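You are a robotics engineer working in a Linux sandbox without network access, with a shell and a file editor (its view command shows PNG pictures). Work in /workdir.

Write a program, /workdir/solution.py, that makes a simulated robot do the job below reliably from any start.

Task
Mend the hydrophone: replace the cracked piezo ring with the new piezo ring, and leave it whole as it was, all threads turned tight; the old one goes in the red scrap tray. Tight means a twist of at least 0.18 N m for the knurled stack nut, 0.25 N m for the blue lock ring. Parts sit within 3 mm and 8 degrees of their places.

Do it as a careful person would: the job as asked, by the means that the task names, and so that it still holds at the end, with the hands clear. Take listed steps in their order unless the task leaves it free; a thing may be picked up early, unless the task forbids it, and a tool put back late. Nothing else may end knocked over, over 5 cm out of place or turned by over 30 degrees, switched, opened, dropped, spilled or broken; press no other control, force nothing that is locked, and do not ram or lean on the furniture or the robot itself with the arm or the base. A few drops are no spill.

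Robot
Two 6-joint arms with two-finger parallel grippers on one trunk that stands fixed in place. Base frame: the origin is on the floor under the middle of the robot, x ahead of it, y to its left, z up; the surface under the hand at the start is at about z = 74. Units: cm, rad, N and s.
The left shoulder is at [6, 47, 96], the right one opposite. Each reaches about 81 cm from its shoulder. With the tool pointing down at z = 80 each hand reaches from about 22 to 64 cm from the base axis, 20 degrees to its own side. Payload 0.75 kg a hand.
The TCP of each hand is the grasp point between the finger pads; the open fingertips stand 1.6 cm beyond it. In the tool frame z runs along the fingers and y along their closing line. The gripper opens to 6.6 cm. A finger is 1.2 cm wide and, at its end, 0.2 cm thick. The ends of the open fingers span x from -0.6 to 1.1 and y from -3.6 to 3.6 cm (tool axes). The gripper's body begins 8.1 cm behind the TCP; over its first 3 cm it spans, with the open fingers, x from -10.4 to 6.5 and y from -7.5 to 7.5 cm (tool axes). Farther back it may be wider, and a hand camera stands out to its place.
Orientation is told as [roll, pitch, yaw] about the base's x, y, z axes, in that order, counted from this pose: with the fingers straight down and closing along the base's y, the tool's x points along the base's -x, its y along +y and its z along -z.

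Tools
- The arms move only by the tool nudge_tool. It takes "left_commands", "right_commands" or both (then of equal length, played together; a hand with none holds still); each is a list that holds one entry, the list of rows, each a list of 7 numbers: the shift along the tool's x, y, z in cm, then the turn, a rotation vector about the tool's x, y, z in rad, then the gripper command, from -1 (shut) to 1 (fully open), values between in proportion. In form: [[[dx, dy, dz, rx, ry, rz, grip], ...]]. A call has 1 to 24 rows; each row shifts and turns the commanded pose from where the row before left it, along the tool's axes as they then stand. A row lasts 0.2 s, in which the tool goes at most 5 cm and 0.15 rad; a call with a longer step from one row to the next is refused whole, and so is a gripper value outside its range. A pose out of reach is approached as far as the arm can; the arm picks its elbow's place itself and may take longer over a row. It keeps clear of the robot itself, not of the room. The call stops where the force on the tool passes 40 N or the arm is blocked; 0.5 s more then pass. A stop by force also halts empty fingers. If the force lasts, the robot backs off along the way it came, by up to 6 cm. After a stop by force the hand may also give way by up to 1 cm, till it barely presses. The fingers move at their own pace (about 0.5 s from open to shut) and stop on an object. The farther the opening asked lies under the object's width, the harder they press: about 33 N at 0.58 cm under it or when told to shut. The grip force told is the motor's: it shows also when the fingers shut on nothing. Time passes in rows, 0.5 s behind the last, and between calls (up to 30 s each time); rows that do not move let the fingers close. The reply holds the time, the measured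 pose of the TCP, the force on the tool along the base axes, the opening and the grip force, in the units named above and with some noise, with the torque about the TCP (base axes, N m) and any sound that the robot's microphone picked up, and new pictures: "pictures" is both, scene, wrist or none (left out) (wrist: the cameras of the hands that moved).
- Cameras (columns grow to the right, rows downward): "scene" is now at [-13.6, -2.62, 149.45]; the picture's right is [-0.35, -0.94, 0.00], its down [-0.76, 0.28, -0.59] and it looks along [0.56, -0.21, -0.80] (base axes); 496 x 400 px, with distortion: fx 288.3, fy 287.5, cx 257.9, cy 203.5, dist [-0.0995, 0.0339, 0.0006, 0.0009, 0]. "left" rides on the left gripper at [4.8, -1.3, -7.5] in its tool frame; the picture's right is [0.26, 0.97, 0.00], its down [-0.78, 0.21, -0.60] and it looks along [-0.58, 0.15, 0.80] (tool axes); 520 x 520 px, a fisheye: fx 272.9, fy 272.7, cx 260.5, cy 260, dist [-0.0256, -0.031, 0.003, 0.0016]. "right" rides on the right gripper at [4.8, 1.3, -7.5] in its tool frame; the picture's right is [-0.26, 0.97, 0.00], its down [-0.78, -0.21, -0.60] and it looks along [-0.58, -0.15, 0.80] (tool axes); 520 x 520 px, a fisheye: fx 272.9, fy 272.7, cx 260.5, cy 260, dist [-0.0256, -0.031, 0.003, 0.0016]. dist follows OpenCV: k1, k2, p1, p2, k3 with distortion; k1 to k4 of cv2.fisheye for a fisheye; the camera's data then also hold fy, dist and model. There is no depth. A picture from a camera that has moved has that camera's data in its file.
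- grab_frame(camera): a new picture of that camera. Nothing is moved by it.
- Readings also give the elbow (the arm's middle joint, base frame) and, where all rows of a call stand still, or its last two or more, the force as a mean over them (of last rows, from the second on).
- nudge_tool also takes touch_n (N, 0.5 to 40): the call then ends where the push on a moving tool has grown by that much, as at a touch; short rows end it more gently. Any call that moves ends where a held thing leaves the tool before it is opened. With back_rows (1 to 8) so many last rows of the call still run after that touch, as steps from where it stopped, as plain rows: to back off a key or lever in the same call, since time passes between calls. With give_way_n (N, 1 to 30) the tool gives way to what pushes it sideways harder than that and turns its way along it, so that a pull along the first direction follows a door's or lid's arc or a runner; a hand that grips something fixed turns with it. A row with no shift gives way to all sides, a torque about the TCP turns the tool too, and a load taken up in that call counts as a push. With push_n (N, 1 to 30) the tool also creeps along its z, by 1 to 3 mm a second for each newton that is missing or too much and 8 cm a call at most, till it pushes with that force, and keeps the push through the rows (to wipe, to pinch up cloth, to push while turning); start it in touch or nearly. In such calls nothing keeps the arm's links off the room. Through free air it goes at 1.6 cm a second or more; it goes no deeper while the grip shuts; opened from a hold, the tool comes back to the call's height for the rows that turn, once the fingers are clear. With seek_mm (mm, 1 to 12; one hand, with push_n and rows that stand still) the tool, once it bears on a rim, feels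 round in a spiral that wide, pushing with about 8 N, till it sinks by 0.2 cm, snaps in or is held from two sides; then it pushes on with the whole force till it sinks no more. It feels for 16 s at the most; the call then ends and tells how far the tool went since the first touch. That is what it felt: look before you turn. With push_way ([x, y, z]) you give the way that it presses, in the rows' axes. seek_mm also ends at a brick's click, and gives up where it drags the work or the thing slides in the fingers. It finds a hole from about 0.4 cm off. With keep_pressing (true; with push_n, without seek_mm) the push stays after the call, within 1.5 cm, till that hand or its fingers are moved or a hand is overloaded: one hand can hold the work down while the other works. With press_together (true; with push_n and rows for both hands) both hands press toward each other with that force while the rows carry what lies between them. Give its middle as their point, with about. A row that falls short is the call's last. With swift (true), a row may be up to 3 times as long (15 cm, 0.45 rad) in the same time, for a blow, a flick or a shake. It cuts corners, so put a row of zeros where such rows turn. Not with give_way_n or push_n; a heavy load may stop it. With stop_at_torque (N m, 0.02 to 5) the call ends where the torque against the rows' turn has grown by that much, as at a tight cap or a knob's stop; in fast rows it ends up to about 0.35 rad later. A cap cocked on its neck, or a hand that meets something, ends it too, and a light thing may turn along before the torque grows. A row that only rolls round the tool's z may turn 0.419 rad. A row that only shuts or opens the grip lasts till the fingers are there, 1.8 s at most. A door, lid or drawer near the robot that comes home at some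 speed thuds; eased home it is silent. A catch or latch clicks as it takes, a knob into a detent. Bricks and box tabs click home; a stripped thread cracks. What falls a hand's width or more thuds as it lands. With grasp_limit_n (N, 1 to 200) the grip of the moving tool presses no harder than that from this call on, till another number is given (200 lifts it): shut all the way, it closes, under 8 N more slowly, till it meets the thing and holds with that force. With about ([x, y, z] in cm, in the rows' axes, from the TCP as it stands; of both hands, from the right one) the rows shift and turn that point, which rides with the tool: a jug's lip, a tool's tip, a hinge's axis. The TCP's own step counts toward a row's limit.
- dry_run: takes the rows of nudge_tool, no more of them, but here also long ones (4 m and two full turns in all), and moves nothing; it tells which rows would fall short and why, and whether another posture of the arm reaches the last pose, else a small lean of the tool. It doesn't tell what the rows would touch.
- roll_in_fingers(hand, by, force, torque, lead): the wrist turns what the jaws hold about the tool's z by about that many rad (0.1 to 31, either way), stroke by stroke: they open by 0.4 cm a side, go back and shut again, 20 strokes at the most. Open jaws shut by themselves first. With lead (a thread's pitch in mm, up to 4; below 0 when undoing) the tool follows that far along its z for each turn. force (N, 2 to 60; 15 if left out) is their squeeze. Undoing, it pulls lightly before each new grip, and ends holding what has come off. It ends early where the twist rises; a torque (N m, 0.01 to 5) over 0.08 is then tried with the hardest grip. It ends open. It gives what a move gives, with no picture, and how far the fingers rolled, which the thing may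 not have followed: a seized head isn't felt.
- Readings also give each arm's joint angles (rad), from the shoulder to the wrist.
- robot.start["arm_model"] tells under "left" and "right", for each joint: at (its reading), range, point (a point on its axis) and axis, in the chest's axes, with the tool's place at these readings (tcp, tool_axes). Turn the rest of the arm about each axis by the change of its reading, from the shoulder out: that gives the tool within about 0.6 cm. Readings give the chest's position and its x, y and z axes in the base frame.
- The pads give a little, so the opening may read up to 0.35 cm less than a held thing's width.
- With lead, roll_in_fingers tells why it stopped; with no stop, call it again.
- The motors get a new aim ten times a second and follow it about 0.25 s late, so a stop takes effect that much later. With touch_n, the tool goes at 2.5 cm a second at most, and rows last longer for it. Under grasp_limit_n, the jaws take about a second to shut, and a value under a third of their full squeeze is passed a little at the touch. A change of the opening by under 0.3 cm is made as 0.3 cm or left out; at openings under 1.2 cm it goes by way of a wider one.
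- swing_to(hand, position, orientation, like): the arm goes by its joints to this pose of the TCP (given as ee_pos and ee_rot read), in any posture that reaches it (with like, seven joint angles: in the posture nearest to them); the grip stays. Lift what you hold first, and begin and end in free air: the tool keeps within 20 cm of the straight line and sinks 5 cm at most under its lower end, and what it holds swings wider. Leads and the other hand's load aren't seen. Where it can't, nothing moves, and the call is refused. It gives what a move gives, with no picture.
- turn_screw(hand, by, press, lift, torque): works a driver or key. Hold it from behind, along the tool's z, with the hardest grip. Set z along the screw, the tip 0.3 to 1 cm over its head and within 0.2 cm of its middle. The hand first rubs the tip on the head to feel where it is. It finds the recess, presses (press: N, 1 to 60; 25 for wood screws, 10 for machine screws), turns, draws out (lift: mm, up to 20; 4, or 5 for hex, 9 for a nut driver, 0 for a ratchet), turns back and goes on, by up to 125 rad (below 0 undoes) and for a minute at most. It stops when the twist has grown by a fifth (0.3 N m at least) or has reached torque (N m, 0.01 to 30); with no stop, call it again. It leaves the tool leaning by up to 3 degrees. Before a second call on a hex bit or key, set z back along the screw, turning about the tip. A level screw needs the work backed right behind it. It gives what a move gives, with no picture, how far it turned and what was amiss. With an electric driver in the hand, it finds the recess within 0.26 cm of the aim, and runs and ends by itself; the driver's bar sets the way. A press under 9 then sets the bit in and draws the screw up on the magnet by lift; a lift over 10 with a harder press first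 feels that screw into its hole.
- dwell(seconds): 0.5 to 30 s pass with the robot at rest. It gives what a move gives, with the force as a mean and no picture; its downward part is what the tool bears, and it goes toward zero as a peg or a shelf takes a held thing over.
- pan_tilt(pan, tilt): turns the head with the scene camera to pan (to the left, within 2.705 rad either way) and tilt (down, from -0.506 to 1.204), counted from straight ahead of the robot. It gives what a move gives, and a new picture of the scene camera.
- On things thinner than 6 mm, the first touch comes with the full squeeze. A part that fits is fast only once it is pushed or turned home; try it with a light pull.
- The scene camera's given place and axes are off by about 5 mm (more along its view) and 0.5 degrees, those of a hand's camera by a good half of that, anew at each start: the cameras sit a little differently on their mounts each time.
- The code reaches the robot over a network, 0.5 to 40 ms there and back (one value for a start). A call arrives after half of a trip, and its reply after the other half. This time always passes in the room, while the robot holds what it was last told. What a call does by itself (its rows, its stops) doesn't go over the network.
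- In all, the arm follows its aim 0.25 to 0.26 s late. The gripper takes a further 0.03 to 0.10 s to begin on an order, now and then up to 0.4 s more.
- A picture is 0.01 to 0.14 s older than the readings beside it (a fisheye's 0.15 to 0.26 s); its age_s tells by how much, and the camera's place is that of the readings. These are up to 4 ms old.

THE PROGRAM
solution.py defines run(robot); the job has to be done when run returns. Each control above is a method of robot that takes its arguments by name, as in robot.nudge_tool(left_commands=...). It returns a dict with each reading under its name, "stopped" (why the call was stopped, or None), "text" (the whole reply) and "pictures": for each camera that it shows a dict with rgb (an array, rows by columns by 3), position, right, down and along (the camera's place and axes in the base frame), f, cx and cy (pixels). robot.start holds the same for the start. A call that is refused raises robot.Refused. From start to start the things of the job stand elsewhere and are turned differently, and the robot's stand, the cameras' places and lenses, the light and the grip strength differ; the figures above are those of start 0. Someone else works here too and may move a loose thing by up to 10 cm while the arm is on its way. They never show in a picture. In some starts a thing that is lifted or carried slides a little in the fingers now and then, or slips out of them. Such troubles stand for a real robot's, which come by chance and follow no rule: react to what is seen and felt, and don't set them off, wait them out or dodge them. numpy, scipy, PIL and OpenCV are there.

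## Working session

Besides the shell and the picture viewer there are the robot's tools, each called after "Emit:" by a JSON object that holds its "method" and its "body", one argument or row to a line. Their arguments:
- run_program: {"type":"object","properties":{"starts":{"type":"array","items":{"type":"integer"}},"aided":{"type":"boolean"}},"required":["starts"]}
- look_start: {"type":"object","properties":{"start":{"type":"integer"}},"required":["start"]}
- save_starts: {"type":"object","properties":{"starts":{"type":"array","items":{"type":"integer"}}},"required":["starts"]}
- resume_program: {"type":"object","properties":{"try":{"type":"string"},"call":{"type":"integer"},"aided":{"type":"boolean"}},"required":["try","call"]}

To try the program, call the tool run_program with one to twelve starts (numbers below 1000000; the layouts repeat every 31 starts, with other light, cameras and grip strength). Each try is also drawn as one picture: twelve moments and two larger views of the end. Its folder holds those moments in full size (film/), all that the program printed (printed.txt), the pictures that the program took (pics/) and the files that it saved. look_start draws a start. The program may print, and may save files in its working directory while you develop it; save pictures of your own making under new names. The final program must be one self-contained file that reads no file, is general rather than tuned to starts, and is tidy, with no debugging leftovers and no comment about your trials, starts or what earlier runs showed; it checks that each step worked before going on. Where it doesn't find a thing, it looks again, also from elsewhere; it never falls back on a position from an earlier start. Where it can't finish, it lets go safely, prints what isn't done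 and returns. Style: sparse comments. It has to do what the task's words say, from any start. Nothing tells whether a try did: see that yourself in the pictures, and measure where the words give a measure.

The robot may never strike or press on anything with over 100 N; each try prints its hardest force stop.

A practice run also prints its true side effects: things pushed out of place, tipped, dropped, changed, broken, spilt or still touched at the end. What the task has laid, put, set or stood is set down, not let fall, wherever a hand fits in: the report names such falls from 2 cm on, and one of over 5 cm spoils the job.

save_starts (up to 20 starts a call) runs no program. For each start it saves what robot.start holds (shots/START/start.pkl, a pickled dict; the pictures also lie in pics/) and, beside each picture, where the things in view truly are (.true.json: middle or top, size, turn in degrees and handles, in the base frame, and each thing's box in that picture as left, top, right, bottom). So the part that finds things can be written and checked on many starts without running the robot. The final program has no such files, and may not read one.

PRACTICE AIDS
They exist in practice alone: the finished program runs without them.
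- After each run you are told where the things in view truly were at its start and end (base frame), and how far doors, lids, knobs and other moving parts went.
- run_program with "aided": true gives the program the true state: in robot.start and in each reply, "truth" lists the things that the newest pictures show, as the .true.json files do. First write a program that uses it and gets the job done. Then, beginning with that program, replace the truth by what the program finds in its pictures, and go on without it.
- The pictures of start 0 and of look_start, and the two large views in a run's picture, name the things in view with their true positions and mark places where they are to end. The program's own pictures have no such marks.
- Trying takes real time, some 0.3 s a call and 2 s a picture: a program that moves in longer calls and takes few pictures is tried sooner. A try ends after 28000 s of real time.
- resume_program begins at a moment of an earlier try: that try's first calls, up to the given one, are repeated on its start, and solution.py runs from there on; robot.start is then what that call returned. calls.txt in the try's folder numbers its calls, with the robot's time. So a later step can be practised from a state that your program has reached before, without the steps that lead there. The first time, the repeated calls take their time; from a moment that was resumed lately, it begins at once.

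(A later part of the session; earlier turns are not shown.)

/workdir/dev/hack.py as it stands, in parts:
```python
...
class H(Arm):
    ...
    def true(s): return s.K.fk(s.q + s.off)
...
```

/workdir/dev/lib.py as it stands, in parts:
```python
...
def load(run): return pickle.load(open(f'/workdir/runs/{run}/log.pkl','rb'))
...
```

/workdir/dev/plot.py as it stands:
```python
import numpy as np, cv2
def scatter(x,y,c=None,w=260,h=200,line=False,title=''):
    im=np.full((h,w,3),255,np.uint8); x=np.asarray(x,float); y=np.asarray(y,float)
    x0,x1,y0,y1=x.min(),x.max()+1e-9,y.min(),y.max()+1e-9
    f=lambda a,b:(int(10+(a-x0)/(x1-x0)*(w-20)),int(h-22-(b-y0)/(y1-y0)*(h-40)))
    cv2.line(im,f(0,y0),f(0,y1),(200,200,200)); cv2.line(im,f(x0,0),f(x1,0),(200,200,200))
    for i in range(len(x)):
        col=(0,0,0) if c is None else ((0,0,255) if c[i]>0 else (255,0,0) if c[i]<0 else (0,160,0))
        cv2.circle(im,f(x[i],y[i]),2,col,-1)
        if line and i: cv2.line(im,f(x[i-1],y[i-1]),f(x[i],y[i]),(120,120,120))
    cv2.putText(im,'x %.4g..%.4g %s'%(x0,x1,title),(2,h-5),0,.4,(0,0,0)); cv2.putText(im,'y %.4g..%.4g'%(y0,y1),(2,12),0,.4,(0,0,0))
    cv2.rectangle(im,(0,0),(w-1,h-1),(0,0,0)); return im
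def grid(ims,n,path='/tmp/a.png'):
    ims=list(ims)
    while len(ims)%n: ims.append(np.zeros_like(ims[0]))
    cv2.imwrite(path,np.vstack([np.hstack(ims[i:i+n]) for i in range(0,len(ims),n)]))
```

```bash
cd /workdir; cat src/d_arm.py src/e_calib.py
```

```text
# How far each joint's command has to lead before friction lets the joint go.
PLAY = np.array([5.0, 10.5, 5.5, 1.5, 1.5, 4.8]) * 1e-3
OPENING = 6.6


class Link:
    """The robot, and its newest readings."""

    def __init__(self, robot):
        self.robot, self.reply = robot, robot.start

    def call(self, name, **arguments):
        try:
            reply = getattr(self.robot, name)(**arguments)
        except self.robot.Refused as refusal:
            raise Trouble(f'{name} was refused: {refusal}') from None
        if 'left_ee_pos' in reply:
            self.reply = reply
        return reply


class Arm:
    """One arm. Joints q are the motors' readings plus the offsets found by calibration."""

    def __init__(self, link, side):
        self.link, self.side = link, side
        self.kin = Kinematics(link.robot.start, side)
        self.offset = np.zeros(6)
        self.sag = np.array([0, -0.006, 0, 0, 0, 0])
        self.opening = OPENING
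        self.solved = (None, None)
        self.aim = self.motors + self.sag
        picture = link.robot.start['pictures'][side]
        p, R = self.read_pose()
        self.eye, self.gaze = (View(picture).p - p) @ R, R.T @ View(picture).R

    def reading(self, name):
        return self.link.reply[f'{self.side}_{name}']

    def read_pose(self):
        return np.array(self.reading('ee_pos')), Rotation.from_euler('xyz', self.reading('ee_rot')).as_matrix() @ DOWN

    @property
    def motors(self):
        """The joint readings are coarse; the tool's reading refines them."""
        if self.solved[0] != self.link.reply['t']:
            coarse = np.array(self.reading('joint angles'))[self.kin.used]
            self.solved = self.link.reply['t'], self.kin.inverse(*self.read_pose(), coarse)[0]
        return self.solved[1]

    @property
    def q(self):
        return self.motors + self.offset

    @property
    def p(self):
        return self.kin.forward(self.q)[0]

    @property
    def R(self):
        return self.kin.forward(self.q)[1]

    @property
    def width(self):
        return self.reading('grip_width')

    def solve(self, p, R, near=None, room=0.04):
        """Joints for a pose, or None. Without near, the usual elbow-up posture with the wrist bent down."""
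        if near is None:
            facing = bearing(p - 20 * R[:, 2] - self.kin.shoulder)
            near = np.array([facing, 0.5, 1.3, 0, 1.2, 0])
            for _ in range(2):
                near[5] += rotvec(self.kin.forward(near)[1].T @ R)[2]
            q, miss = self.kin.inverse(p, R, near)
            q[5] = wrap(q[5])
            miss += q[4] < 0.2
        else:
            q, miss = self.kin.inverse(p, R, near)
        return q if miss < 0.02 and self.kin.room(q - self.offset) > room else None

    def line(self, p, R, step=3., start=None):
        """Joints along the straight way to a pose."""
        q = self.q if start is None else start
        p0, R0 = self.kin.forward(q)
        turn, way = rotvec(R0.T @ R), []
        for s in np.linspace(0, 1, 2 + int(max(norm(p - p0) / step, norm(turn) / 0.12)))[1:]:
            q = self.solve(p0 + s * (p - p0), R0 @ rotation(s * turn), q, room=0.01)
            if q is None:
                raise Trouble(f'the {self.side} hand cannot reach {np.round(p, 1)}')
            way.append(q)
        return way

    def send(self, aims, **options):
        """Command these motor angles in turn; the last rows carry the options."""
        rows, grip = [], float(np.clip(2 * self.opening / OPENING - 1, -1, 1))
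        p0, R0 = self.kin.forward(self.aim)
        for aim in aims:
            p, R = self.kin.forward(aim)
            turn = rotvec(R0.T @ R)
            rolls = norm(turn[:2]) < 1e-7
            turn[:2] *= not rolls
            n = 1 + int(max(norm(p - p0) / 4.9, norm(turn) / (0.41 if rolls else 0.148)))
            rows += [[*((p - p0) @ R0 @ rotation(turn * i / n) / n).tolist(), *(turn / n).tolist(), grip]
                     for i in range(n)]
            p0, R0 = p, R
        for i in range(0, len(rows), 24):
            reply = self.link.call('nudge_tool', **{f'{self.side}_commands': [rows[i:i + 24]]}, **options)
            if reply['stopped']:
                self.aim = self.motors
                return reply
        self.aim = aims[-1]
        return reply

    def follow(self, way, **options):
        """Take the joints along a way, leading each by its play; end in the middle of it, where they hold best."""
        rest, lead, aims = self.motors, np.zeros(6), []
        for q in way:
            q = q - self.offset
            moves = np.abs(q - rest) > 0.2 * PLAY
            lead = np.where(moves, np.sign(q - rest), lead)
            if not aims:
                aims.append(rest + 0.8 * lead * PLAY)
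            rest = np.where(moves, q, rest)
            aims.append(rest + lead * PLAY)
        return self.send(np.array([*aims, aims[-1], rest + 0.3 * lead * PLAY]) + self.sag, **options)

    def shift(self, p, R=None, step=3., **options):
        return self.follow(self.line(p, self.R if R is None else R, step), **options)

    def settle(self, p, R, within=0.1, step=1.):
        """Reach a pose in free air, learning how the joints sag."""
        for _ in range(7):
            way = self.line(p, R, step)
            if self.follow(way)['stopped']:
                raise Trouble(f'the {self.side} hand met something at {np.round(self.p, 1)}')
            self.sag = self.sag + 0.3 * np.clip(way[-1] - self.q, -0.02, 0.02)
            if norm((self.p - p) * [1, 1, 0.8]) < within:
                break

    def jaws(self, opening, limit=None):
        self.opening = opening
        self.send([self.aim], **({} if limit is None else {'grasp_limit_n': limit}))
        return self.width

    def travel(self, q):
        """To other joints in free air: the tool goes straight and turns as the joints do."""
        start, way = self.q, []
        p0, p1 = self.p, self.kin.forward(q)[0]
        for s in np.linspace(0, 1, 2 + int(max(norm(p1 - p0) / 4, np.abs(q - start).max() / 0.12)))[1:]:
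            between = start + s * (q - start)
            straight = self.solve(p0 + s * (p1 - p0), self.kin.forward(between)[1], between)
            way.append(between if straight is None else straight)
        if self.follow(way)['stopped'] or np.abs(self.q - q).max() > 0.1:
            raise Trouble(f'the {self.side} arm was stopped at {np.round(self.p, 1)}')

    def look(self):
        view = View(self.send([self.aim], pictures='wrist')['pictures'][self.side])
        view.motors, view.width = self.motors, self.width
        return self.posed(view)

    def posed(self, view):
        p, R = self.kin.forward(view.motors + self.offset)
        view.p, view.R, view.hand = p + R @ self.eye, R @ self.gaze, (p, R, view.width)
        return view


# The lines along which a finger stands out against what lies behind it, for a shut gripper.
FINGER_LINES = np.array([[(0.925, 0.33, 1.37), (1.533, 1.61, -1.62)], [(0.15, 0, 1.6), (0.635, 0, 1.6)],
                         [(-1.41, 0.36, -2.08), (-0.17, 0.02, 1.37)]])
MOUNT_SPREAD = np.array([0.35, 0.35, 0.35, 0.006, 0.006, 0.006])
OFFSET_SPREAD = rad([1, 1, 1, 3, 2, 4])


def fit_mount(arm, views):
    """Find where the camera really sits from the outline of the fingers, which is the same in all views."""
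    view = copy(views[0])
    view.image = np.mean([v.image for v in views], 0)
    points, tangents = [], []
    for side in (-1, 1):
        for (a, b), n in zip(FINGER_LINES, (10, 4, 10)):
            points.append((np.linspace(a, b, n) + [0, view.width / 2, 0]) * [1, side, 1])
            tangents.append(np.tile(unit(b - a) * [side, 1, side], (n, 1)))
    points, tangents = np.vstack(points), np.vstack(tangents)

    def seen(m):
        view.p, view.R = arm.eye + m[:3], arm.gaze @ rotation(m[3:])
        return view.normals(points, tangents)

    normal = seen(np.zeros(6))[1]
    light = np.log(view.image.mean(2) + 15)
    shifts = np.mgrid[-16:17, -16:17, -8:9].reshape(3, -1).T * [0.08, 0.06, 0.14]
    uv = view.project(points - shifts[:, None])
    contrast = np.tanh(3 * (view.sample(light, uv + 2 * normal) - view.sample(light, uv - 2 * normal))).mean(1)
    m = np.r_[shifts[np.argmax(contrast - 0.05 * (shifts ** 2).sum(1))], 0, 0, 0]
    uv, normal = seen(m)
    for reach in (3, 2, 2):
        offset, strength = view.edges(uv, normal, reach, np.ones(3) / 3)
        found, way = uv + offset[:, None] * normal, normal * (strength > 4)[:, None]
        fit = least_squares(lambda m: np.r_[((seen(m)[0] - found) * way).sum(1) / 0.4, m / MOUNT_SPREAD], m,
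                            loss='soft_l1')
        m = fit.x
        uv, normal = seen(m)
    arm.eye, arm.gaze = view.p, view.R
    return np.mean((np.abs(fit.fun[:-6]) < 1.5) & (strength > 4))


def fit_joints(arm, sights, guess):
    """Joint offsets from sights (view, point in the camera's frame) of one point at a known height."""
    def misfit(x):
        arm.offset, out = x[:6], [x[:6] / OFFSET_SPREAD, (x[6:] - guess[:2]) / 0.7]
        for view, point in sights:
            arm.posed(view)
            e, ray = (at(x[6:], guess[2]) - view.p) @ view.R - point, unit(point)
            out.append((e - 0.75 * (e @ ray) * ray) / (0.003 * norm(point)))
        return np.concatenate(out)

    x = np.r_[arm.offset, guess[:2]]
    for loss in ('linear', 'cauchy'):
        x = least_squares(misfit, x, loss=loss, f_scale=2, x_scale=np.r_[OFFSET_SPREAD, 1, 1]).x
    return at(x[6:], guess[2]), norm(misfit(x)[8:].reshape(-1, 3), axis=1)
```

```bash
cd /workdir; cat dev/wrap.py dev/lib.py dev/f5.py; cat dev/f4.py
```

```text
import pickle, time, traceback, sys
np.set_printoptions(precision=3, suppress=True, linewidth=200)
DBG = open('dbg.txt', 'w')
def dbg(*a): print(*a, file=DBG, flush=True)
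class Logged:
    def __init__(s, robot):
        s._r = robot; s.start = robot.start; s.Refused = robot.Refused; s.log = [('start', {}, robot.start)]
    def __getattr__(s, name):
        f = getattr(s._r, name)
        def g(**kw):
            r = f(**kw); s.log.append((name, kw, r))
            if r.get('stopped') or r.get('heard'): dbg('   #%d' % (len(s.log) - 1), r.get('stopped'), r.get('heard'))
            return r
        return g
    def save(s): pickle.dump(s.log, open('log.pkl', 'wb'))
def truths(r): return {t['name']: t for t in r.get('truth', []) if 'centre' in t}
def tr(r):
    return '; '.join('%s %s y%s t%s' % (t['name'].split()[-1] if 'piezo' not in t['name'] else t['name'][:7], t['centre'], t['yaw'], t['tilt']) for t in r.get('truth', []) if 'centre' in t and not any(k in t['name'] for k in ('jack', 'micro', 'pink', 'weight', 'leaflet', 'tray', 'chart')))
def resumed(robot, s=1):
    if robot.start['t'] > 0:
        S = pickle.load(open('/workdir/shots/%d/start.pkl' % s, 'rb')); now = robot.start; robot = Logged(robot); robot.start = S
        link = Link(robot); arms = [Arm(link, x) for x in ('left', 'right')]; link.reply = now
        for a in arms: a.aim = a.motors + a.sag
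        return robot, link, arms
    robot = Logged(robot); link = Link(robot); return robot, link, [Arm(link, x) for x in ('left', 'right')]
def show(a, tag=''):
    p, R = a.p, a.R
    dbg(tag, '#%d' % (len(a.link.robot.log) - 1), 'pad', (p + 0.37 * R[:, 0] + TIP * R[:, 2]).round(2), 'yaw %.0f' % np.degrees(bearing(-R[:, 0])), 'F', a.reading('wrist_force'), 'T', a.reading('ft_torque'), 'w', a.width, a.reading('gripper_force'))
def keep(arms, name='arms.pkl', **kw):
    pickle.dump(([{k: getattr(a, k) for k in ('offset', 'sag', 'aim', 'eye', 'gaze', 'opening')} for a in arms], kw), open(name, 'wb'))
def restore(arms, path):
    d, kw = pickle.load(open(path, 'rb'))
    for a, x in zip(arms, d): a.__dict__.update(x)
    return kw
PAD = np.array([0.37, 0, 1.6])
def over(c, z, yaw): R = tool(yaw); return at(c, z) - R @ PAD, R
def orbit(a, c, z, yaw, by, lead=0., step=0.13, **kw):
    way = []; q = a.q
    for s in np.linspace(0, 1, 2 + int(abs(by) / step))[1:]:
        q = a.solve(*over(c, z + lead * by * s / (2 * np.pi), yaw + by * s), q, room=0.); way.append(q)
    return a.follow(way, **kw)
def find(a, shape, foot, side=.6, rise=.4, v=None):
    v = v or a.look(); f, ax = search(v, shape, foot, UP, side, rise); F = refine(v, shape, f, ax, [.5, .5, .5], .02); return v, F
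import sys, pickle, glob, json, os
sys.path.insert(0,'/workdir/dev')
for f in sorted(glob.glob('/workdir/src/*.py')): exec(compile(open(f).read(), f, 'exec'))
from plot import grid, scatter
np.set_printoptions(precision=3, suppress=True, linewidth=200)
def load(run): return pickle.load(open(f'/workdir/runs/{run}/log.pkl','rb'))
def start(s): return pickle.load(open(f'/workdir/shots/{s}/start.pkl','rb'))
def readpose(r,side): return np.array(r[side+'_ee_pos'],float), Rotation.from_euler('xyz', r[side+'_ee_rot']).as_matrix() @ DOWN
def shots(run):
    last=None
    for i,(n,k,r) in enumerate(load(run)):
        if 'left_ee_pos' in r: last=r
        for c,p in r.get('pictures',{}).items():
            if c!='scene': yield i,c,p,last,r,n
def crop(v,uv,marks=(),size=400,pad=25,gamma=.7):
    lo=np.maximum(uv.min(0)-pad,0); hi=uv.max(0)+pad; s=int(min(max(hi-lo),v.rgb.shape[0])); c=(lo+hi)/2; o=np.clip((c-s/2).astype(int),0,np.array(v.rgb.shape[1::-1])-s)
    im=(255*(v.rgb[o[1]:o[1]+s,o[0]:o[0]+s,::-1]/255.)**gamma).astype(np.uint8); k=size/s
    im=cv2.resize(im,(size,size),interpolation=cv2.INTER_CUBIC)
    for pts,col in marks:
        for q in pts: cv2.circle(im,tuple((((q-o+.5)*k-.5)*16).astype(int).tolist()),16,col,-1,cv2.LINE_AA,4)
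    return im
MOUNT0={'right':(np.array([4.82,1.26,-7.41]),rotation([-0.448,-0.583,1.759])),'left':(np.array([4.8,-1.3,-7.37]),rotation([-0.544,-0.419,1.265]))}
OFF1={'left':rad([-1.0, 0.233, 0.096, 2.776, -0.297, -2.022]),'right':rad([0.065, 0.422, -0.251, 0.06, -0.443, 0.433])}
def joints(K,r,side): return K.inverse(*readpose(r,side),np.array(r[side+'_joint angles'])[K.used])[0]
def posed(K,pic,r,side,off,m=np.zeros(6)):
    v=View(pic); v.q=joints(K,r,side); P,R=K.forward(v.q+off); v.p=P+R@(MOUNT0[side][0]+m[:3]); v.R=R@MOUNT0[side][1]@rotation(m[3:]); v.hand=(P,R,r[side+'_grip_width']); return v
def truths(r): return {t['name']:t for t in r.get('truth',[]) if 'centre' in t}
def draw(v,shape,f,size=400,text='',pad=14):
    P,T=outline(shape,f.foot,f.axis,v); uv=v.project(P@upright(f.axis).T+f.foot) if len(P) else v.project(f.foot)[None]
    im=crop(v,uv,[(uv,(0,0,255))],size,pad); cv2.putText(im,text+' %.2f'%f.score,(2,14),0,.5,(0,0,0),3); cv2.putText(im,text+' %.2f'%f.score,(2,14),0,.5,(0,255,255)); return im
def run(robot):
    robot, link, arms = resumed(robot); a = arms[1]
    c = restore(arms[:], '/workdir/runs/027_start1/arms.pkl')['c']; a.sag = np.array([0, -.008, .003, 0, 0, 0]); a.opening = 0
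    def T(name): t = truths(link.reply).get(name, {}); return t.get('centre'), t.get('yaw'), t.get('tilt')
    def st(p, R, **k):
        n = len(robot.log); a.settle(p, R, **k); dbg('    settle', len(robot.log) - n, ((a.p - p) * 10).round(1), (a.sag * 1e3).round(1))
    def park(xy, z):
        a.shift(*over(c, 88, yaw), step=1); a.travel(a.solve(*over(xy, 88, yaw))); st(*over(xy, z + 1, yaw), within=.2, step=3); a.shift(*over(xy, z - .1, yaw), step=.4); show(a, 'down')
        a.jaws(4); a.shift(*over(xy, 77.5, yaw)); a.look(); dbg(tr(link.reply)); a.shift(*over(xy, 88, yaw))
    try:
        z = 85.2; yaw = bearing(-a.R[:, 0]) % (2 * np.pi)
        for i in range(5):
            a.shift(a.p + .5 * UP, step=.25); show(a, 'lift'); a.look(); n = T('knurled stack nut'); dbg(n, T('hydrophone body'))
            if n[0][2] > 85.45 and a.width > 2.2 and T('hydrophone body')[0][2] < 79.6: break
            a.jaws(3.5); z = n[0][2] - .15; a.shift(*over(c, z + .3, yaw)); orbit(a, c, z + .3, yaw, -1.6 - yaw); yaw = -1.6; st(*over(c, z, yaw))
            a.jaws(0, 20); show(a, 'grip'); orbit(a, c, z, yaw, 3 * np.pi / 2, 0.1); yaw += 3 * np.pi / 2; show(a, 'undo')
        else: return
        a.shift(*over(c, 87, yaw), step=.5); orbit(a, c, 87, yaw, -.5 - yaw + np.pi); yaw = np.pi - .5; a.look()
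        park((34, -17), 74.3)
        for name, top, h, xy in (('green insulator', 84.1, 1., (34.5, -21.5)), ('piezo ring', 83.1, 1.4, (50, -23)), ('brass electrode', 81.7, .8, (40, -22)), ('cracked piezo ring', 80.9, 1.4, (51, -18.5))):
            a.travel(a.solve(*over(c, 88, yaw))); st(*over(c, 85.5, yaw), within=.2)
            v, F = find(a, Shape([(1.41, 0, h)], [(1.41, h)], [], h), at(c, top - h), rise=0); dbg(name, F); c = F.foot
            z = top - min(.7, h * .55); st(*over(c, z, yaw)); a.jaws(0, 15); show(a, 'grip'); a.look()
            a.shift(*over(c, 86.5, yaw), step=.5); show(a, 'up'); a.look(); dbg(tr(link.reply))
            if a.width < 2.3: return
            park(xy, 74 + z - top + h)
        a.travel(a.solve(*over(c, 88, yaw))); a.look(); st(*over(c, 85.5, yaw), within=.2); a.look()
        keep(arms, c=c)
    finally:
        robot.save()
def run(robot):
    robot, link, arms = resumed(robot); a = arms[1]; out = {}
    rng = np.random.default_rng(0)
    try:
        a.travel(a.solve(np.array([44, -20, 95.]), tool(.6))); c0 = a.aim.copy(); o = []
        for k in np.r_[np.arange(0, 12), np.arange(12, -12, -1), np.arange(-12, 6)]:
            c = c0 + k * np.array([1.2, 2.5, 2, 1, 1, 1.2]) * 1e-3; a.send([c]); o.append(np.r_[c, a.motors, a.p])
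        out['ramp'] = np.array(o); o = []
        for k in range(4):
            c = c0 + (-1) ** k * 2 * PLAY
            for j in range(6): a.send([c]); o.append(np.r_[c, a.motors, a.p])
        out['step'] = np.array(o)
        for name, seq in (('d1', [(-1) ** i * s for i, s in enumerate(np.linspace(3, 0, 12))]), ('d2', [(-1) ** (i // 2) * s for i, s in enumerate(np.repeat(np.linspace(2, .4, 8), 2))] + [0]), ('d3', [(-1) ** i * s for i, s in enumerate(np.linspace(6, 0, 16))])):
            o = []
            for k in range(14):
                c = c0 + rng.normal(size=6) * 0.008; a.send([c + s * PLAY * [1, 1, -1, 1, 1, 1] for s in seq]); o.append(np.r_[c, a.motors, a.p - a.kin.forward(c)[0]])
            o = out[name] = np.array(o); dbg(name, 'joint', (o[:, :6] - o[:, 6:12]).mean(0) * 1e3, (o[:, :6] - o[:, 6:12]).std(0) * 1e3, 'mm', o[:, 12:].std(0) * 10)
    finally:
        robot.save(); pickle.dump(out, open('fr.pkl', 'wb'))
```

```bash
cd /workdir; cat dev/f1.py dev/f2.py dev/f3.py; cat dev/an17.py dev/an18.py dev/lay.py dev/pics.py dev/d.sh dev/lg.py dev/plot.py
```

```text
def run(robot):
    robot = Logged(robot); link = Link(robot); T = truths(robot.start)
    arms = [Arm(link, s) for s in ('left', 'right')]
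    rng = np.random.default_rng(1)
    try:
        for a in arms:
            home = a.q.copy()
            for name, top in (('yellow guard cage', 86.6), ('piezo ring', 75.4)):
                c = T[name]['centre']
                if gap(c, a.kin.shoulder) > 53.5: continue
                b = bearing(np.array(c) - a.kin.shoulder)
                other = arms[a is arms[0]]
                o = other.kin.shoulder; s = np.sign(o[1])
                other.travel(other.solve(np.array([38, s * 42, 100.]), tool(0)))
                a.travel(a.solve(at(c, 98), tool(b)))
                for z, yaw, w, d in ((6, 0, 6.6, 0), (6, 1.5, 5.2, 0), (6, 2.8, 4, 0), (6, -1.5, 3, 0), (6, -2.8, 6.6, 0), (4, 0, 6.6, 0), (4, 1.5, 4.6, 0), (4, -1.5, 6.6, 0), (10, 0, 2, 2), (10, 1, 1.3, 3), (7, -.6, 6.6, -2.5), (15, 0.3, 6.6, 0)):
                    a.opening = w
                    a.travel(a.solve(at(c, top + z) + d * heading(b + yaw), tool(b + yaw)))
                    v = a.look(); dbg(a.side, name, a.p, a.q, a.width)
                for i in range(8):
                    p = at(c, top + 6) + rng.normal(size=3) * [1, .2][i % 2]; out = []
                    a.settle(p, tool(b)); out.append((a.p - p) * 10)
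                    for k in range(3):
                        q = a.q; P, R, J = a.kin.forward(q, True); e = p - P
                        dq = np.linalg.lstsq(J[:2, 3:5], e[:2], rcond=None)[0]; q = q.copy(); q[3:5] += dq
                        a.follow([q]); out.append((a.p - p) * 10)
                    a.relax(); out.append((a.p - p) * 10)
                    dbg(*[o.round(1) for o in out], (a.sag * 1e3).round(1))
                a.shift(at(c, 98))
            a.opening = 6.6
    finally:
        robot.save()
def run(robot):
    robot, link, arms = resumed(robot); a = arms[1]
    NUT = Shape([(1.29, 0, .9)], [(1.29, .9), (.3, .9)], [], .9)
    try:
        c = np.array([44.2, -15.4, 84.1]); a.opening = 6.6; sights = []
        for z, yaw, d in ((88, .7, 0), (88, 2.2, 0), (88, -.8, 0), (94, .7, 0), (90, .7, -3), (90, 2.2, -3)):
            a.travel(a.solve(*over(c + d * heading(yaw), z, yaw))); v, F = find(a, NUT, c, 1.5, 1.); dbg(F)
            sights.append((v, (F.foot + .9 * F.axis - v.p) @ v.R))
        dbg('mount', fit_mount(a, [v for v, _ in sights]), a.eye)
        c, e = fit_joints(a, sights, at(c, 85.0)); dbg('joints', c, e, np.degrees(a.offset))
        yaw = -1.6; a.opening = 4.0; a.travel(a.solve(*over(c, 88, yaw))); a.settle(*over(c, 86, yaw))
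        v, F = find(a, NUT, at(c, 84.1)); dbg(F, tr(link.reply)); c = F.foot
        keep(arms, c=c); show(a, 'KEEP')
        a.settle(*over(c, 84.4, yaw)); show(a, 'at'); v, F = find(a, NUT, c); dbg(F, (F.foot - a.p) @ a.R)
        a.jaws(0); show(a, 'grip'); v, F = find(a, NUT, c); dbg(F, (F.foot - a.p) @ a.R); dbg(tr(link.reply))
        for i in range(8):
            orbit(a, c, 84.4, yaw, 0.07); yaw += 0.07; show(a, 'undo')
            if a.width < 2.2: return
        v, F = find(a, NUT, c); dbg(F, (F.foot - a.p) @ a.R); dbg(tr(link.reply))
        for i in range(4):
            orbit(a, c, 84.4, yaw, 1.0); yaw += 1.0; show(a, 'undo')
            if a.width < 2.2: return
            v, F = find(a, NUT, c); dbg(F, (F.foot - a.p) @ a.R); dbg(tr(link.reply))
    finally:
        robot.save()
def run(robot):
    robot, link, arms = resumed(robot); a = arms[1]
    c = restore(arms[:], '/workdir/runs/026_start1/arms.pkl')['c']; a.aim = a.motors + a.sag; a.opening = 0
    NUT = Shape([(1.27, 0, .9)], [(1.27, .9), (.3, .9)], [], .9)
    def nut(): t = truths(link.reply)['knurled stack nut']; return t['centre'], t['yaw'], t['tilt']
    try:
        z = 84.5; yaw = bearing(-a.R[:, 0])
        for i in range(7):
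            a.jaws(3.5); orbit(a, c, z, yaw, -1.6 - yaw); yaw = -1.6; a.settle(*over(c, z, yaw))
            a.jaws(0, 20); show(a, 'grip')
            orbit(a, c, z, yaw, 3 * np.pi / 2, 0.12); yaw += 3 * np.pi / 2; show(a, 'undo')
            if a.width < 2.2: return
            v, F = find(a, NUT, at(c, z - .3)); dbg(F, (F.foot - a.p) @ a.R, nut()); z = nut()[0][2] - .15
        keep(arms, c=c)
    finally:
        robot.save()
from lib import *
ims=[]
for s in list(range(0,20))+[36,40,42,47]:
    v=View(start(s)['pictures']['scene']); x,y=np.mgrid[75:20:-.25,45:-55:-.25]; o=v.sample(v.rgb,v.project(np.dstack([x,y,74.5+0*x])))
    cv2.putText(o,str(s),(2,14),0,.5,(255,255,0)); ims.append(o[...,::-1])
grid(ims,4)
from lib import *
Q=[]
for s in list(range(20))+list(range(31,51)):
    S=start(s)
    for c in ('left','right'): Q.append(np.r_[np.array(S[c+'_joint angles'])[[0,1,3,4,5,6]],S[c+'_ee_pos'][0],abs(S[c+'_ee_pos'][1]),S[c+'_ee_pos'][2]])
print(np.min(Q,0),np.max(Q,0))
class Rb: start=start(1)
l=Link(Rb); a=Arm(l,'right')
for lean in (0,10,20,30,35,40):
    o=[]
    for z in (74.6,78.5,84.4,88,92,96):
        R=tool(.7,rad(lean)); d=[d for d in np.arange(30,80,.5) if a.solve(at(a.kin.shoulder+d*heading(.7),z)-R@[.37,0,1.6],R,room=.08) is not None]; o.append(max(d))
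    print(lean,o)
a=Arm(l,'left')
for off in (0,20,25,30,40,50):
    o=[]
    for d in (45,50,55,60,64,67,69,70,71,72,73):
        R=flipped(-1+rad(off),rad(44)); c=a.kin.shoulder+d*heading(-1); q=a.solve(at(c-3.2*heading(-1+rad(off)),75.2)-R@[.37,0,1.6],R,room=.03); o.append('%d:'%d+('-' if q is None else '%.2f/%.2f/%.1f'%(q[1],q[4],q[5])))
    print(off,*o)
from lib import *
for s in range(20):
    T=json.load(open(glob.glob(f'/workdir/shots/{s}/pics/*scene.true.json')[0]))
    T=T if isinstance(T,list) else T.get('things',T)
    d={t['name']:t for t in T if 'centre' in t}
    o='%2d'%s
    for n in ('yellow guard cage','piezo ring','red scrap tray'):
        c=d.get(n,{'centre':[0,0]})['centre']; o+='  %s (%.0f,%.0f) L%.0f R%.0f'%(n.split()[-1],c[0],c[1],gap(c,(6,47)),gap(c,(6,-47)))
    print(o,'gland',(d['hydrophone body']['yaw']+90+180)%360-180)
S=start(1); print(S.keys()); print({k:v for k,v in S['pictures']['left'].items() if k!='rgb'})
r=load('021_start1')[12][2]; print(r.keys()); print(r['text'])
import sys; sys.path.insert(0,'/workdir/dev')
from base import *
from plot import *
run=sys.argv[1]
log=pickle.load(open(f'/workdir/runs/{run}/log.pkl','rb'))
P=[(i,c,p) for i,(n,k,r) in enumerate(log) if i for c,p in r.get('pictures',{}).items()]
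sel=eval(sys.argv[2]) if len(sys.argv)>2 else range(len(P))
n=int(sys.argv[3]) if len(sys.argv)>3 else 4
box=eval(sys.argv[4]) if len(sys.argv)>4 else (0,520,0,520)
size=int(sys.argv[5]) if len(sys.argv)>5 else 400
ims=[]
for k in sel:
    i,c,p=P[k]; im=cv2.rotate(p['rgb'][box[0]:box[1],box[2]:box[3],::-1],cv2.ROTATE_180) if c!='scene' else p['rgb'][:,:,::-1]
    im=cv2.resize(im,(size,size*(box[1]-box[0])//(box[3]-box[2])),interpolation=cv2.INTER_CUBIC); cv2.putText(im,f'{k} #{i} {c}',(2,14),0,.5,(0,255,255)); ims.append(im)
print(len(P),'pictures'); grid(ims,n)
#!/bin/bash
sed 's/piezo r \[50.5, 6.1[^;]*;//; s/array//g; s/np.float64//g; s/cage \[44.4, -27.6[^;]*;//; s/cap \[35.7[^;]*;//; s/ring \[44.4, -27.6[^;]*;//' /workdir/runs/$1/dbg.txt | cut -c1-${2:-260}
import sys; sys.path.insert(0,'/workdir/dev')
from base import *
log=pickle.load(open(f'/workdir/runs/{sys.argv[1]}/log.pkl','rb'))
a,b=int(sys.argv[2]),int(sys.argv[3])
for i,(n,k,r) in enumerate(log):
    if not a<=i<=b or n=='grab_frame': continue
    sides=[s for s in ('left','right') if s+'_commands' in k or k.get('hand')==s]
    for s in sides:
        rows=np.array(k[s+'_commands'][0]) if s+'_commands' in k else np.zeros((0,7))
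        ex=[l[:150] for l in r['text'].split('\n') if not l.startswith(('t:','left_','right_','chest','head','left joints','right joints','stops so far'))]
        print(i,r['t'],n[:5],s[0],len(rows),rows[:,:6].sum(0).round(2),{x:y for x,y in k.items() if 'comm' not in x},'p',r[s+'_ee_pos'],'F',r[s+'_wrist_force'],'T',r[s+'_ft_torque'],'w',r[s+'_grip_width'],ex or '')
import numpy as np, cv2
def scatter(x,y,c=None,w=260,h=200,line=False,title=''):
    im=np.full((h,w,3),255,np.uint8); x=np.asarray(x,float); y=np.asarray(y,float)
    x0,x1,y0,y1=x.min(),x.max()+1e-9,y.min(),y.max()+1e-9
    f=lambda a,b:(int(10+(a-x0)/(x1-x0)*(w-20)),int(h-22-(b-y0)/(y1-y0)*(h-40)))
    cv2.line(im,f(0,y0),f(0,y1),(200,200,200)); cv2.line(im,f(x0,0),f(x1,0),(200,200,200))
    for i in range(len(x)):
        col=(0,0,0) if c is None else ((0,0,255) if c[i]>0 else (255,0,0) if c[i]<0 else (0,160,0))
        cv2.circle(im,f(x[i],y[i]),2,col,-1)
        if line and i: cv2.line(im,f(x[i-1],y[i-1]),f(x[i],y[i]),(120,120,120))
    cv2.putText(im,'x %.4g..%.4g %s'%(x0,x1,title),(2,h-5),0,.4,(0,0,0)); cv2.putText(im,'y %.4g..%.4g'%(y0,y1),(2,12),0,.4,(0,0,0))
    cv2.rectangle(im,(0,0),(w-1,h-1),(0,0,0)); return im
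def grid(ims,n,path='/tmp/a.png'):
    ims=list(ims)
    while len(ims)%n: ims.append(np.zeros_like(ims[0]))
    cv2.imwrite(path,np.vstack([np.hstack(ims[i:i+n]) for i in range(0,len(ims),n)]))
```

View /workdir/start0/pics/000_scene.png

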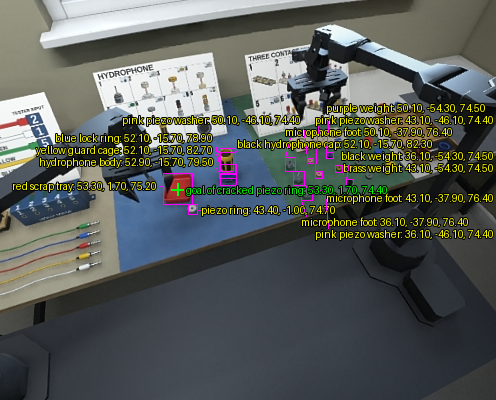

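```bash
cd /workdir; python dev/lay.py; cat runs/029_start1/dbg.txt | cut -c1-220
```

```text
 0  cage (52,-16) L78 R56  ring (43,-1) L61 R59  tray (53,2) L65 R68 gland 2.0
 1  cage (45,-7) L66 R56  ring (50,6) L60 R69  tray (40,3) L55 R60 gland 3.0
 2  cage (46,-5) L66 R58  ring (49,5) L60 R68  tray (36,8) L49 R62 gland 55.0
 3  cage (47,-18) L76 R50  ring (66,-20) L91 R66  tray (0,0) L47 R47 gland -24.0
 4  cage (37,9) L49 R64  ring (51,2) L63 R67  tray (42,-6) L64 R55 gland -12.0
 5  cage (45,-2) L63 R59  ring (46,21) L48 R79  tray (52,9) L60 R73 gland 58.0
 6  cage (37,16) L43 R70  ring (55,-2) L69 R67  tray (51,12) L57 R74 gland 62.0
 7  cage (38,10) L49 R65  ring (49,7) L59 R69  tray (54,-8) L73 R61 gland -38.0
 8  cage (50,-16) L76 R54  ring (50,0) L65 R65  tray (39,7) L52 R64 gland -66.0
 9  cage (45,-14) L72 R51  ring (54,-10) L75 R61  tray (43,13) L50 R71 gland 39.0
10  cage (46,-15) L74 R52  ring (36,12) L47 R66  tray (46,0) L62 R62 gland 46.0
11  cage (40,1) L57 R59  ring (32,14) L42 R66  tray (0,0) L47 R47 gland 11.0
12  cage (37,-8) L63 R50  ring (61,-6) L76 R68  tray (50,-1) L65 R64 gland 23.0
13  cage (45,-18) L76 R49  ring (40,6) L53 R63  tray (56,-5) L72 R65 gland 84.0
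14  cage (38,-4) L60 R54  ring (56,-13) L78 R61  tray (54,2) L65 R69 gland 26.0
15  cage (42,11) L51 R69  ring (40,29) L38 R83  tray (57,11) L62 R77 gland -42.0
16  cage (52,-9) L72 R59  ring (39,10) L49 R66  tray (58,20) L59 R84 gland -37.0
17  cage (44,-22) L79 R46  ring (34,2) L54 R56  tray (49,-6) L68 R59 gland -61.0
18  cage (49,-14) L75 R54  ring (48,-3) L65 R61  tray (58,1) L69 R71 gland -44.0
19  cage (53,-13) L76 R58  ring (45,-14) L73 R51  tray (56,4) L66 R71 gland -39.0
dict_keys(['stopped', 'text', 't', 'left_ee_pos', 'left_ee_rot', 'left_wrist_force', 'left_ft_torque', 'left_grip_width', 'left_gripper_force', 'left_joint angles', 'left_elbow', 'right_ee_pos', 'right_ee_rot', 'right_wrist_force', 'right_ft_torque', 'right_grip_width', 'right_gripper_force', 'right_joint angles', 'right_elbow', 'chest position', 'chest axes', 'head pan, tilt', 'pictures', 'arm_model'])
{'position': array([ 29.65,   7.26, 108.09]), 'right': array([-0.252,  0.968,  0.021]), 'down': array([0.784, 0.192, 0.59 ]), 'along': array([ 0.567,  0.165, -0.807]), 'f': 272.9, 'cx': 260.5, 'cy': 260.0, 'fy': 272.7, 'dist': array([-0.026, -0.031,  0.003,  0.002]), 'model': 'fisheye', 'age_s': 0.171}
dict_keys(['stopped', 'text', 't', 'left_ee_pos', 'left_ee_rot', 'left_wrist_force', 'left_ft_torque', 'left_grip_width', 'left_gripper_force', 'left_joint angles', 'left_elbow', 'right_ee_pos', 'right_ee_rot', 'right_wrist_force', 'right_ft_torque', 'right_grip_width', 'right_gripper_force', 'right_joint angles', 'right_elbow', "right joints allow a turn about the tool's z of", 'chest position', 'chest axes', 'head pan, tilt', 'truth', 'pictures'])
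t: 209.0
left_ee_pos: [40.09, -13.22, 76.34]
left_ee_rot: [-0.016, 0.8, 2.444]
left_wrist_force: [-2.3, 3.5, 2.8]
left_ft_torque: [0.0, 0.0, 0.03]
left_grip_width: 1.55
left_gripper_force: 33.4
left_joint angles: [1.15, 1.108, 0.0, 0.941, 2.353, -0.48, 1.058]
left_elbow: [18.0, 20.09, 104.09]
right_ee_pos: [44.26, -15.61, 87.35]
right_ee_rot: [0.0, -0.002, -0.171]
right_wrist_force: [0.0, 0.9, 2.5]
right_ft_torque: [-0.09, -0.01, 0.0]
right_grip_width: 4.0
right_gripper_force: 0.0
right_joint angles: [0.688, 0.579, 0.0, 1.351, 0.0, 1.213, 0.859]
right_elbow: [22.48, -33.4, 117.9]
right joints allow a turn about the tool's z of: [2.094, -3.84]
chest position: [-0.02, 0.01, 96.0]
chest axes: [[1.0, 0.0, 0.0001], [0.0, 1.0, -0.0001], [-0.0001, 0.0001, 1.0]]
head pan, tilt: [0.059, 0.932]
lift #1 pad [ 44.44 -15.25  85.22] yaw 178 F [-3.3, -2.2, 3.6] T [0.07, 0.13, -0.02] w 2.4 18.3
([44.3, -15.4, 85.1], 34.0, 0) ([43.7, -15.0, 79.5], 54.0, 0)
    settle 7 [-0.6 -0.2 -2.5] [  1.  -38.3   6.2  -0.5   0.4  -4.1]
grip #14 pad [ 44.48 -15.4   84.72] yaw -92 F [4.4, 3.4, -0.8] T [0.02, 0.03, -0.04] w 2.5 17.9
undo #16 pad [ 44.42 -15.46  84.86] yaw 178 F [-0.2, -0.6, -1.8] T [0.1, -0.03, 0.0] w 2.5 18.5
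lift #17 pad [ 44.35 -15.49  85.12] yaw 178 F [2.3, 2.0, -2.8] T [0.0, 0.01, 0.06] w 2.5 18.3
([44.3, -15.6, 85.5], -56.0, 2) ([43.8, -15.1, 79.5], 51.0, 0)
    settle 7 [ 5.9 -8.2 -4.2] [ 43.  -36.9  19.4   9.1   3.  -18.3]
down #31 pad [ 34.7  -17.7   74.69] yaw 150 F [6.2, -8.6, 6.0] T [0.92, 0.36, -0.36] w 2.5 17.8
body [43.4, -15.3, 79.5] y51.0 t0; piezo r [50.5, 6.1, 74.7] y87.0 t0; electrode [44.0, -15.7, 81.3] y52.0 t0; piezo r [44.0, -15.7, 82.4] y52.0 t0; insulator [44.1, -15.8, 83.6] y-41.0 t0; cage [44.4, -27.6, 77.9] y71.0
   #35 stopped in row 7 (right hand): the force on the tool passed its limit at 40 N (the readings are from after the stop) (hand on the other arm); the commanded pose is now the measured one None
   #36 stopped in row 6 (left hand): the force on the tool passed its limit at 40 N (the readings are from after the stop) (hand on the other arm); the commanded pose is now the measured one None
```

```bash
cd /workdir; python dev/an17.py; python - <<'E'
import sys; sys.path.insert(0,'/workdir/dev')
from lib import *
for s in (0,1,3,12):
    T=json.load(open(glob.glob(f'/workdir/shots/{s}/pics/*scene.true.json')[0])); T=T if isinstance(T,list) else T.get('things',T)
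    print(s,[(t['name'],t.get('centre') or t.get('top'),t.get('size'),t.get('yaw')) for t in T if not any(k in t['name'] for k in('weight','pink','micro','jack','plug','cap','cage','lock'))])
E
```

```text
0 [('hydrophone body', [52.9, -15.7, 79.5], [5.2, 6.7, 11.0], -88.0), ('piezo ring', [43.4, -1.0, 74.7], [2.8, 2.7, 1.4], -155.0), ('red scrap tray', [53.3, 1.7, 74.4], [10.4, 7.9], 165.0), ('red scrap tray', [53.3, 1.7, 75.2], [11.0, 8.5, 2.4], 165.0)]
1 [('hydrophone body', [45.4, -7.0, 79.5], [5.2, 6.7, 11.0], -87.0), ('piezo ring', [50.5, 6.1, 74.7], [2.8, 2.7, 1.4], 87.0), ('red scrap tray', [39.5, 2.8, 74.4], [10.4, 7.9], -177.0), ('red scrap tray', [39.5, 2.8, 75.2], [11.0, 8.5, 2.4], -177.0), ('hydrophone leaflet', [71.8, -10.1, 87.3], [42.0, 19.3, 26.5], -97.0)]
3 [('hydrophone body', [47.5, -17.8, 79.5], [5.2, 6.7, 11.0], -114.0), ('piezo ring', [66.4, -20.4, 74.7], [2.8, 2.7, 1.4], -15.0), ('red scrap tray', [60.1, -5.8, 74.4], [10.4, 7.9], 135.0)]
12 [('hydrophone body', [38.0, -7.8, 79.5], [5.2, 6.7, 11.0], -67.0), ('piezo ring', [60.7, -6.3, 74.7], [2.8, 2.7, 1.4], 60.0), ('red scrap tray', [50.3, -0.6, 74.4], [10.4, 7.9], 96.0), ('red scrap tray', [50.3, -0.6, 75.2], [11.0, 8.5, 2.4], 96.0)]
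```

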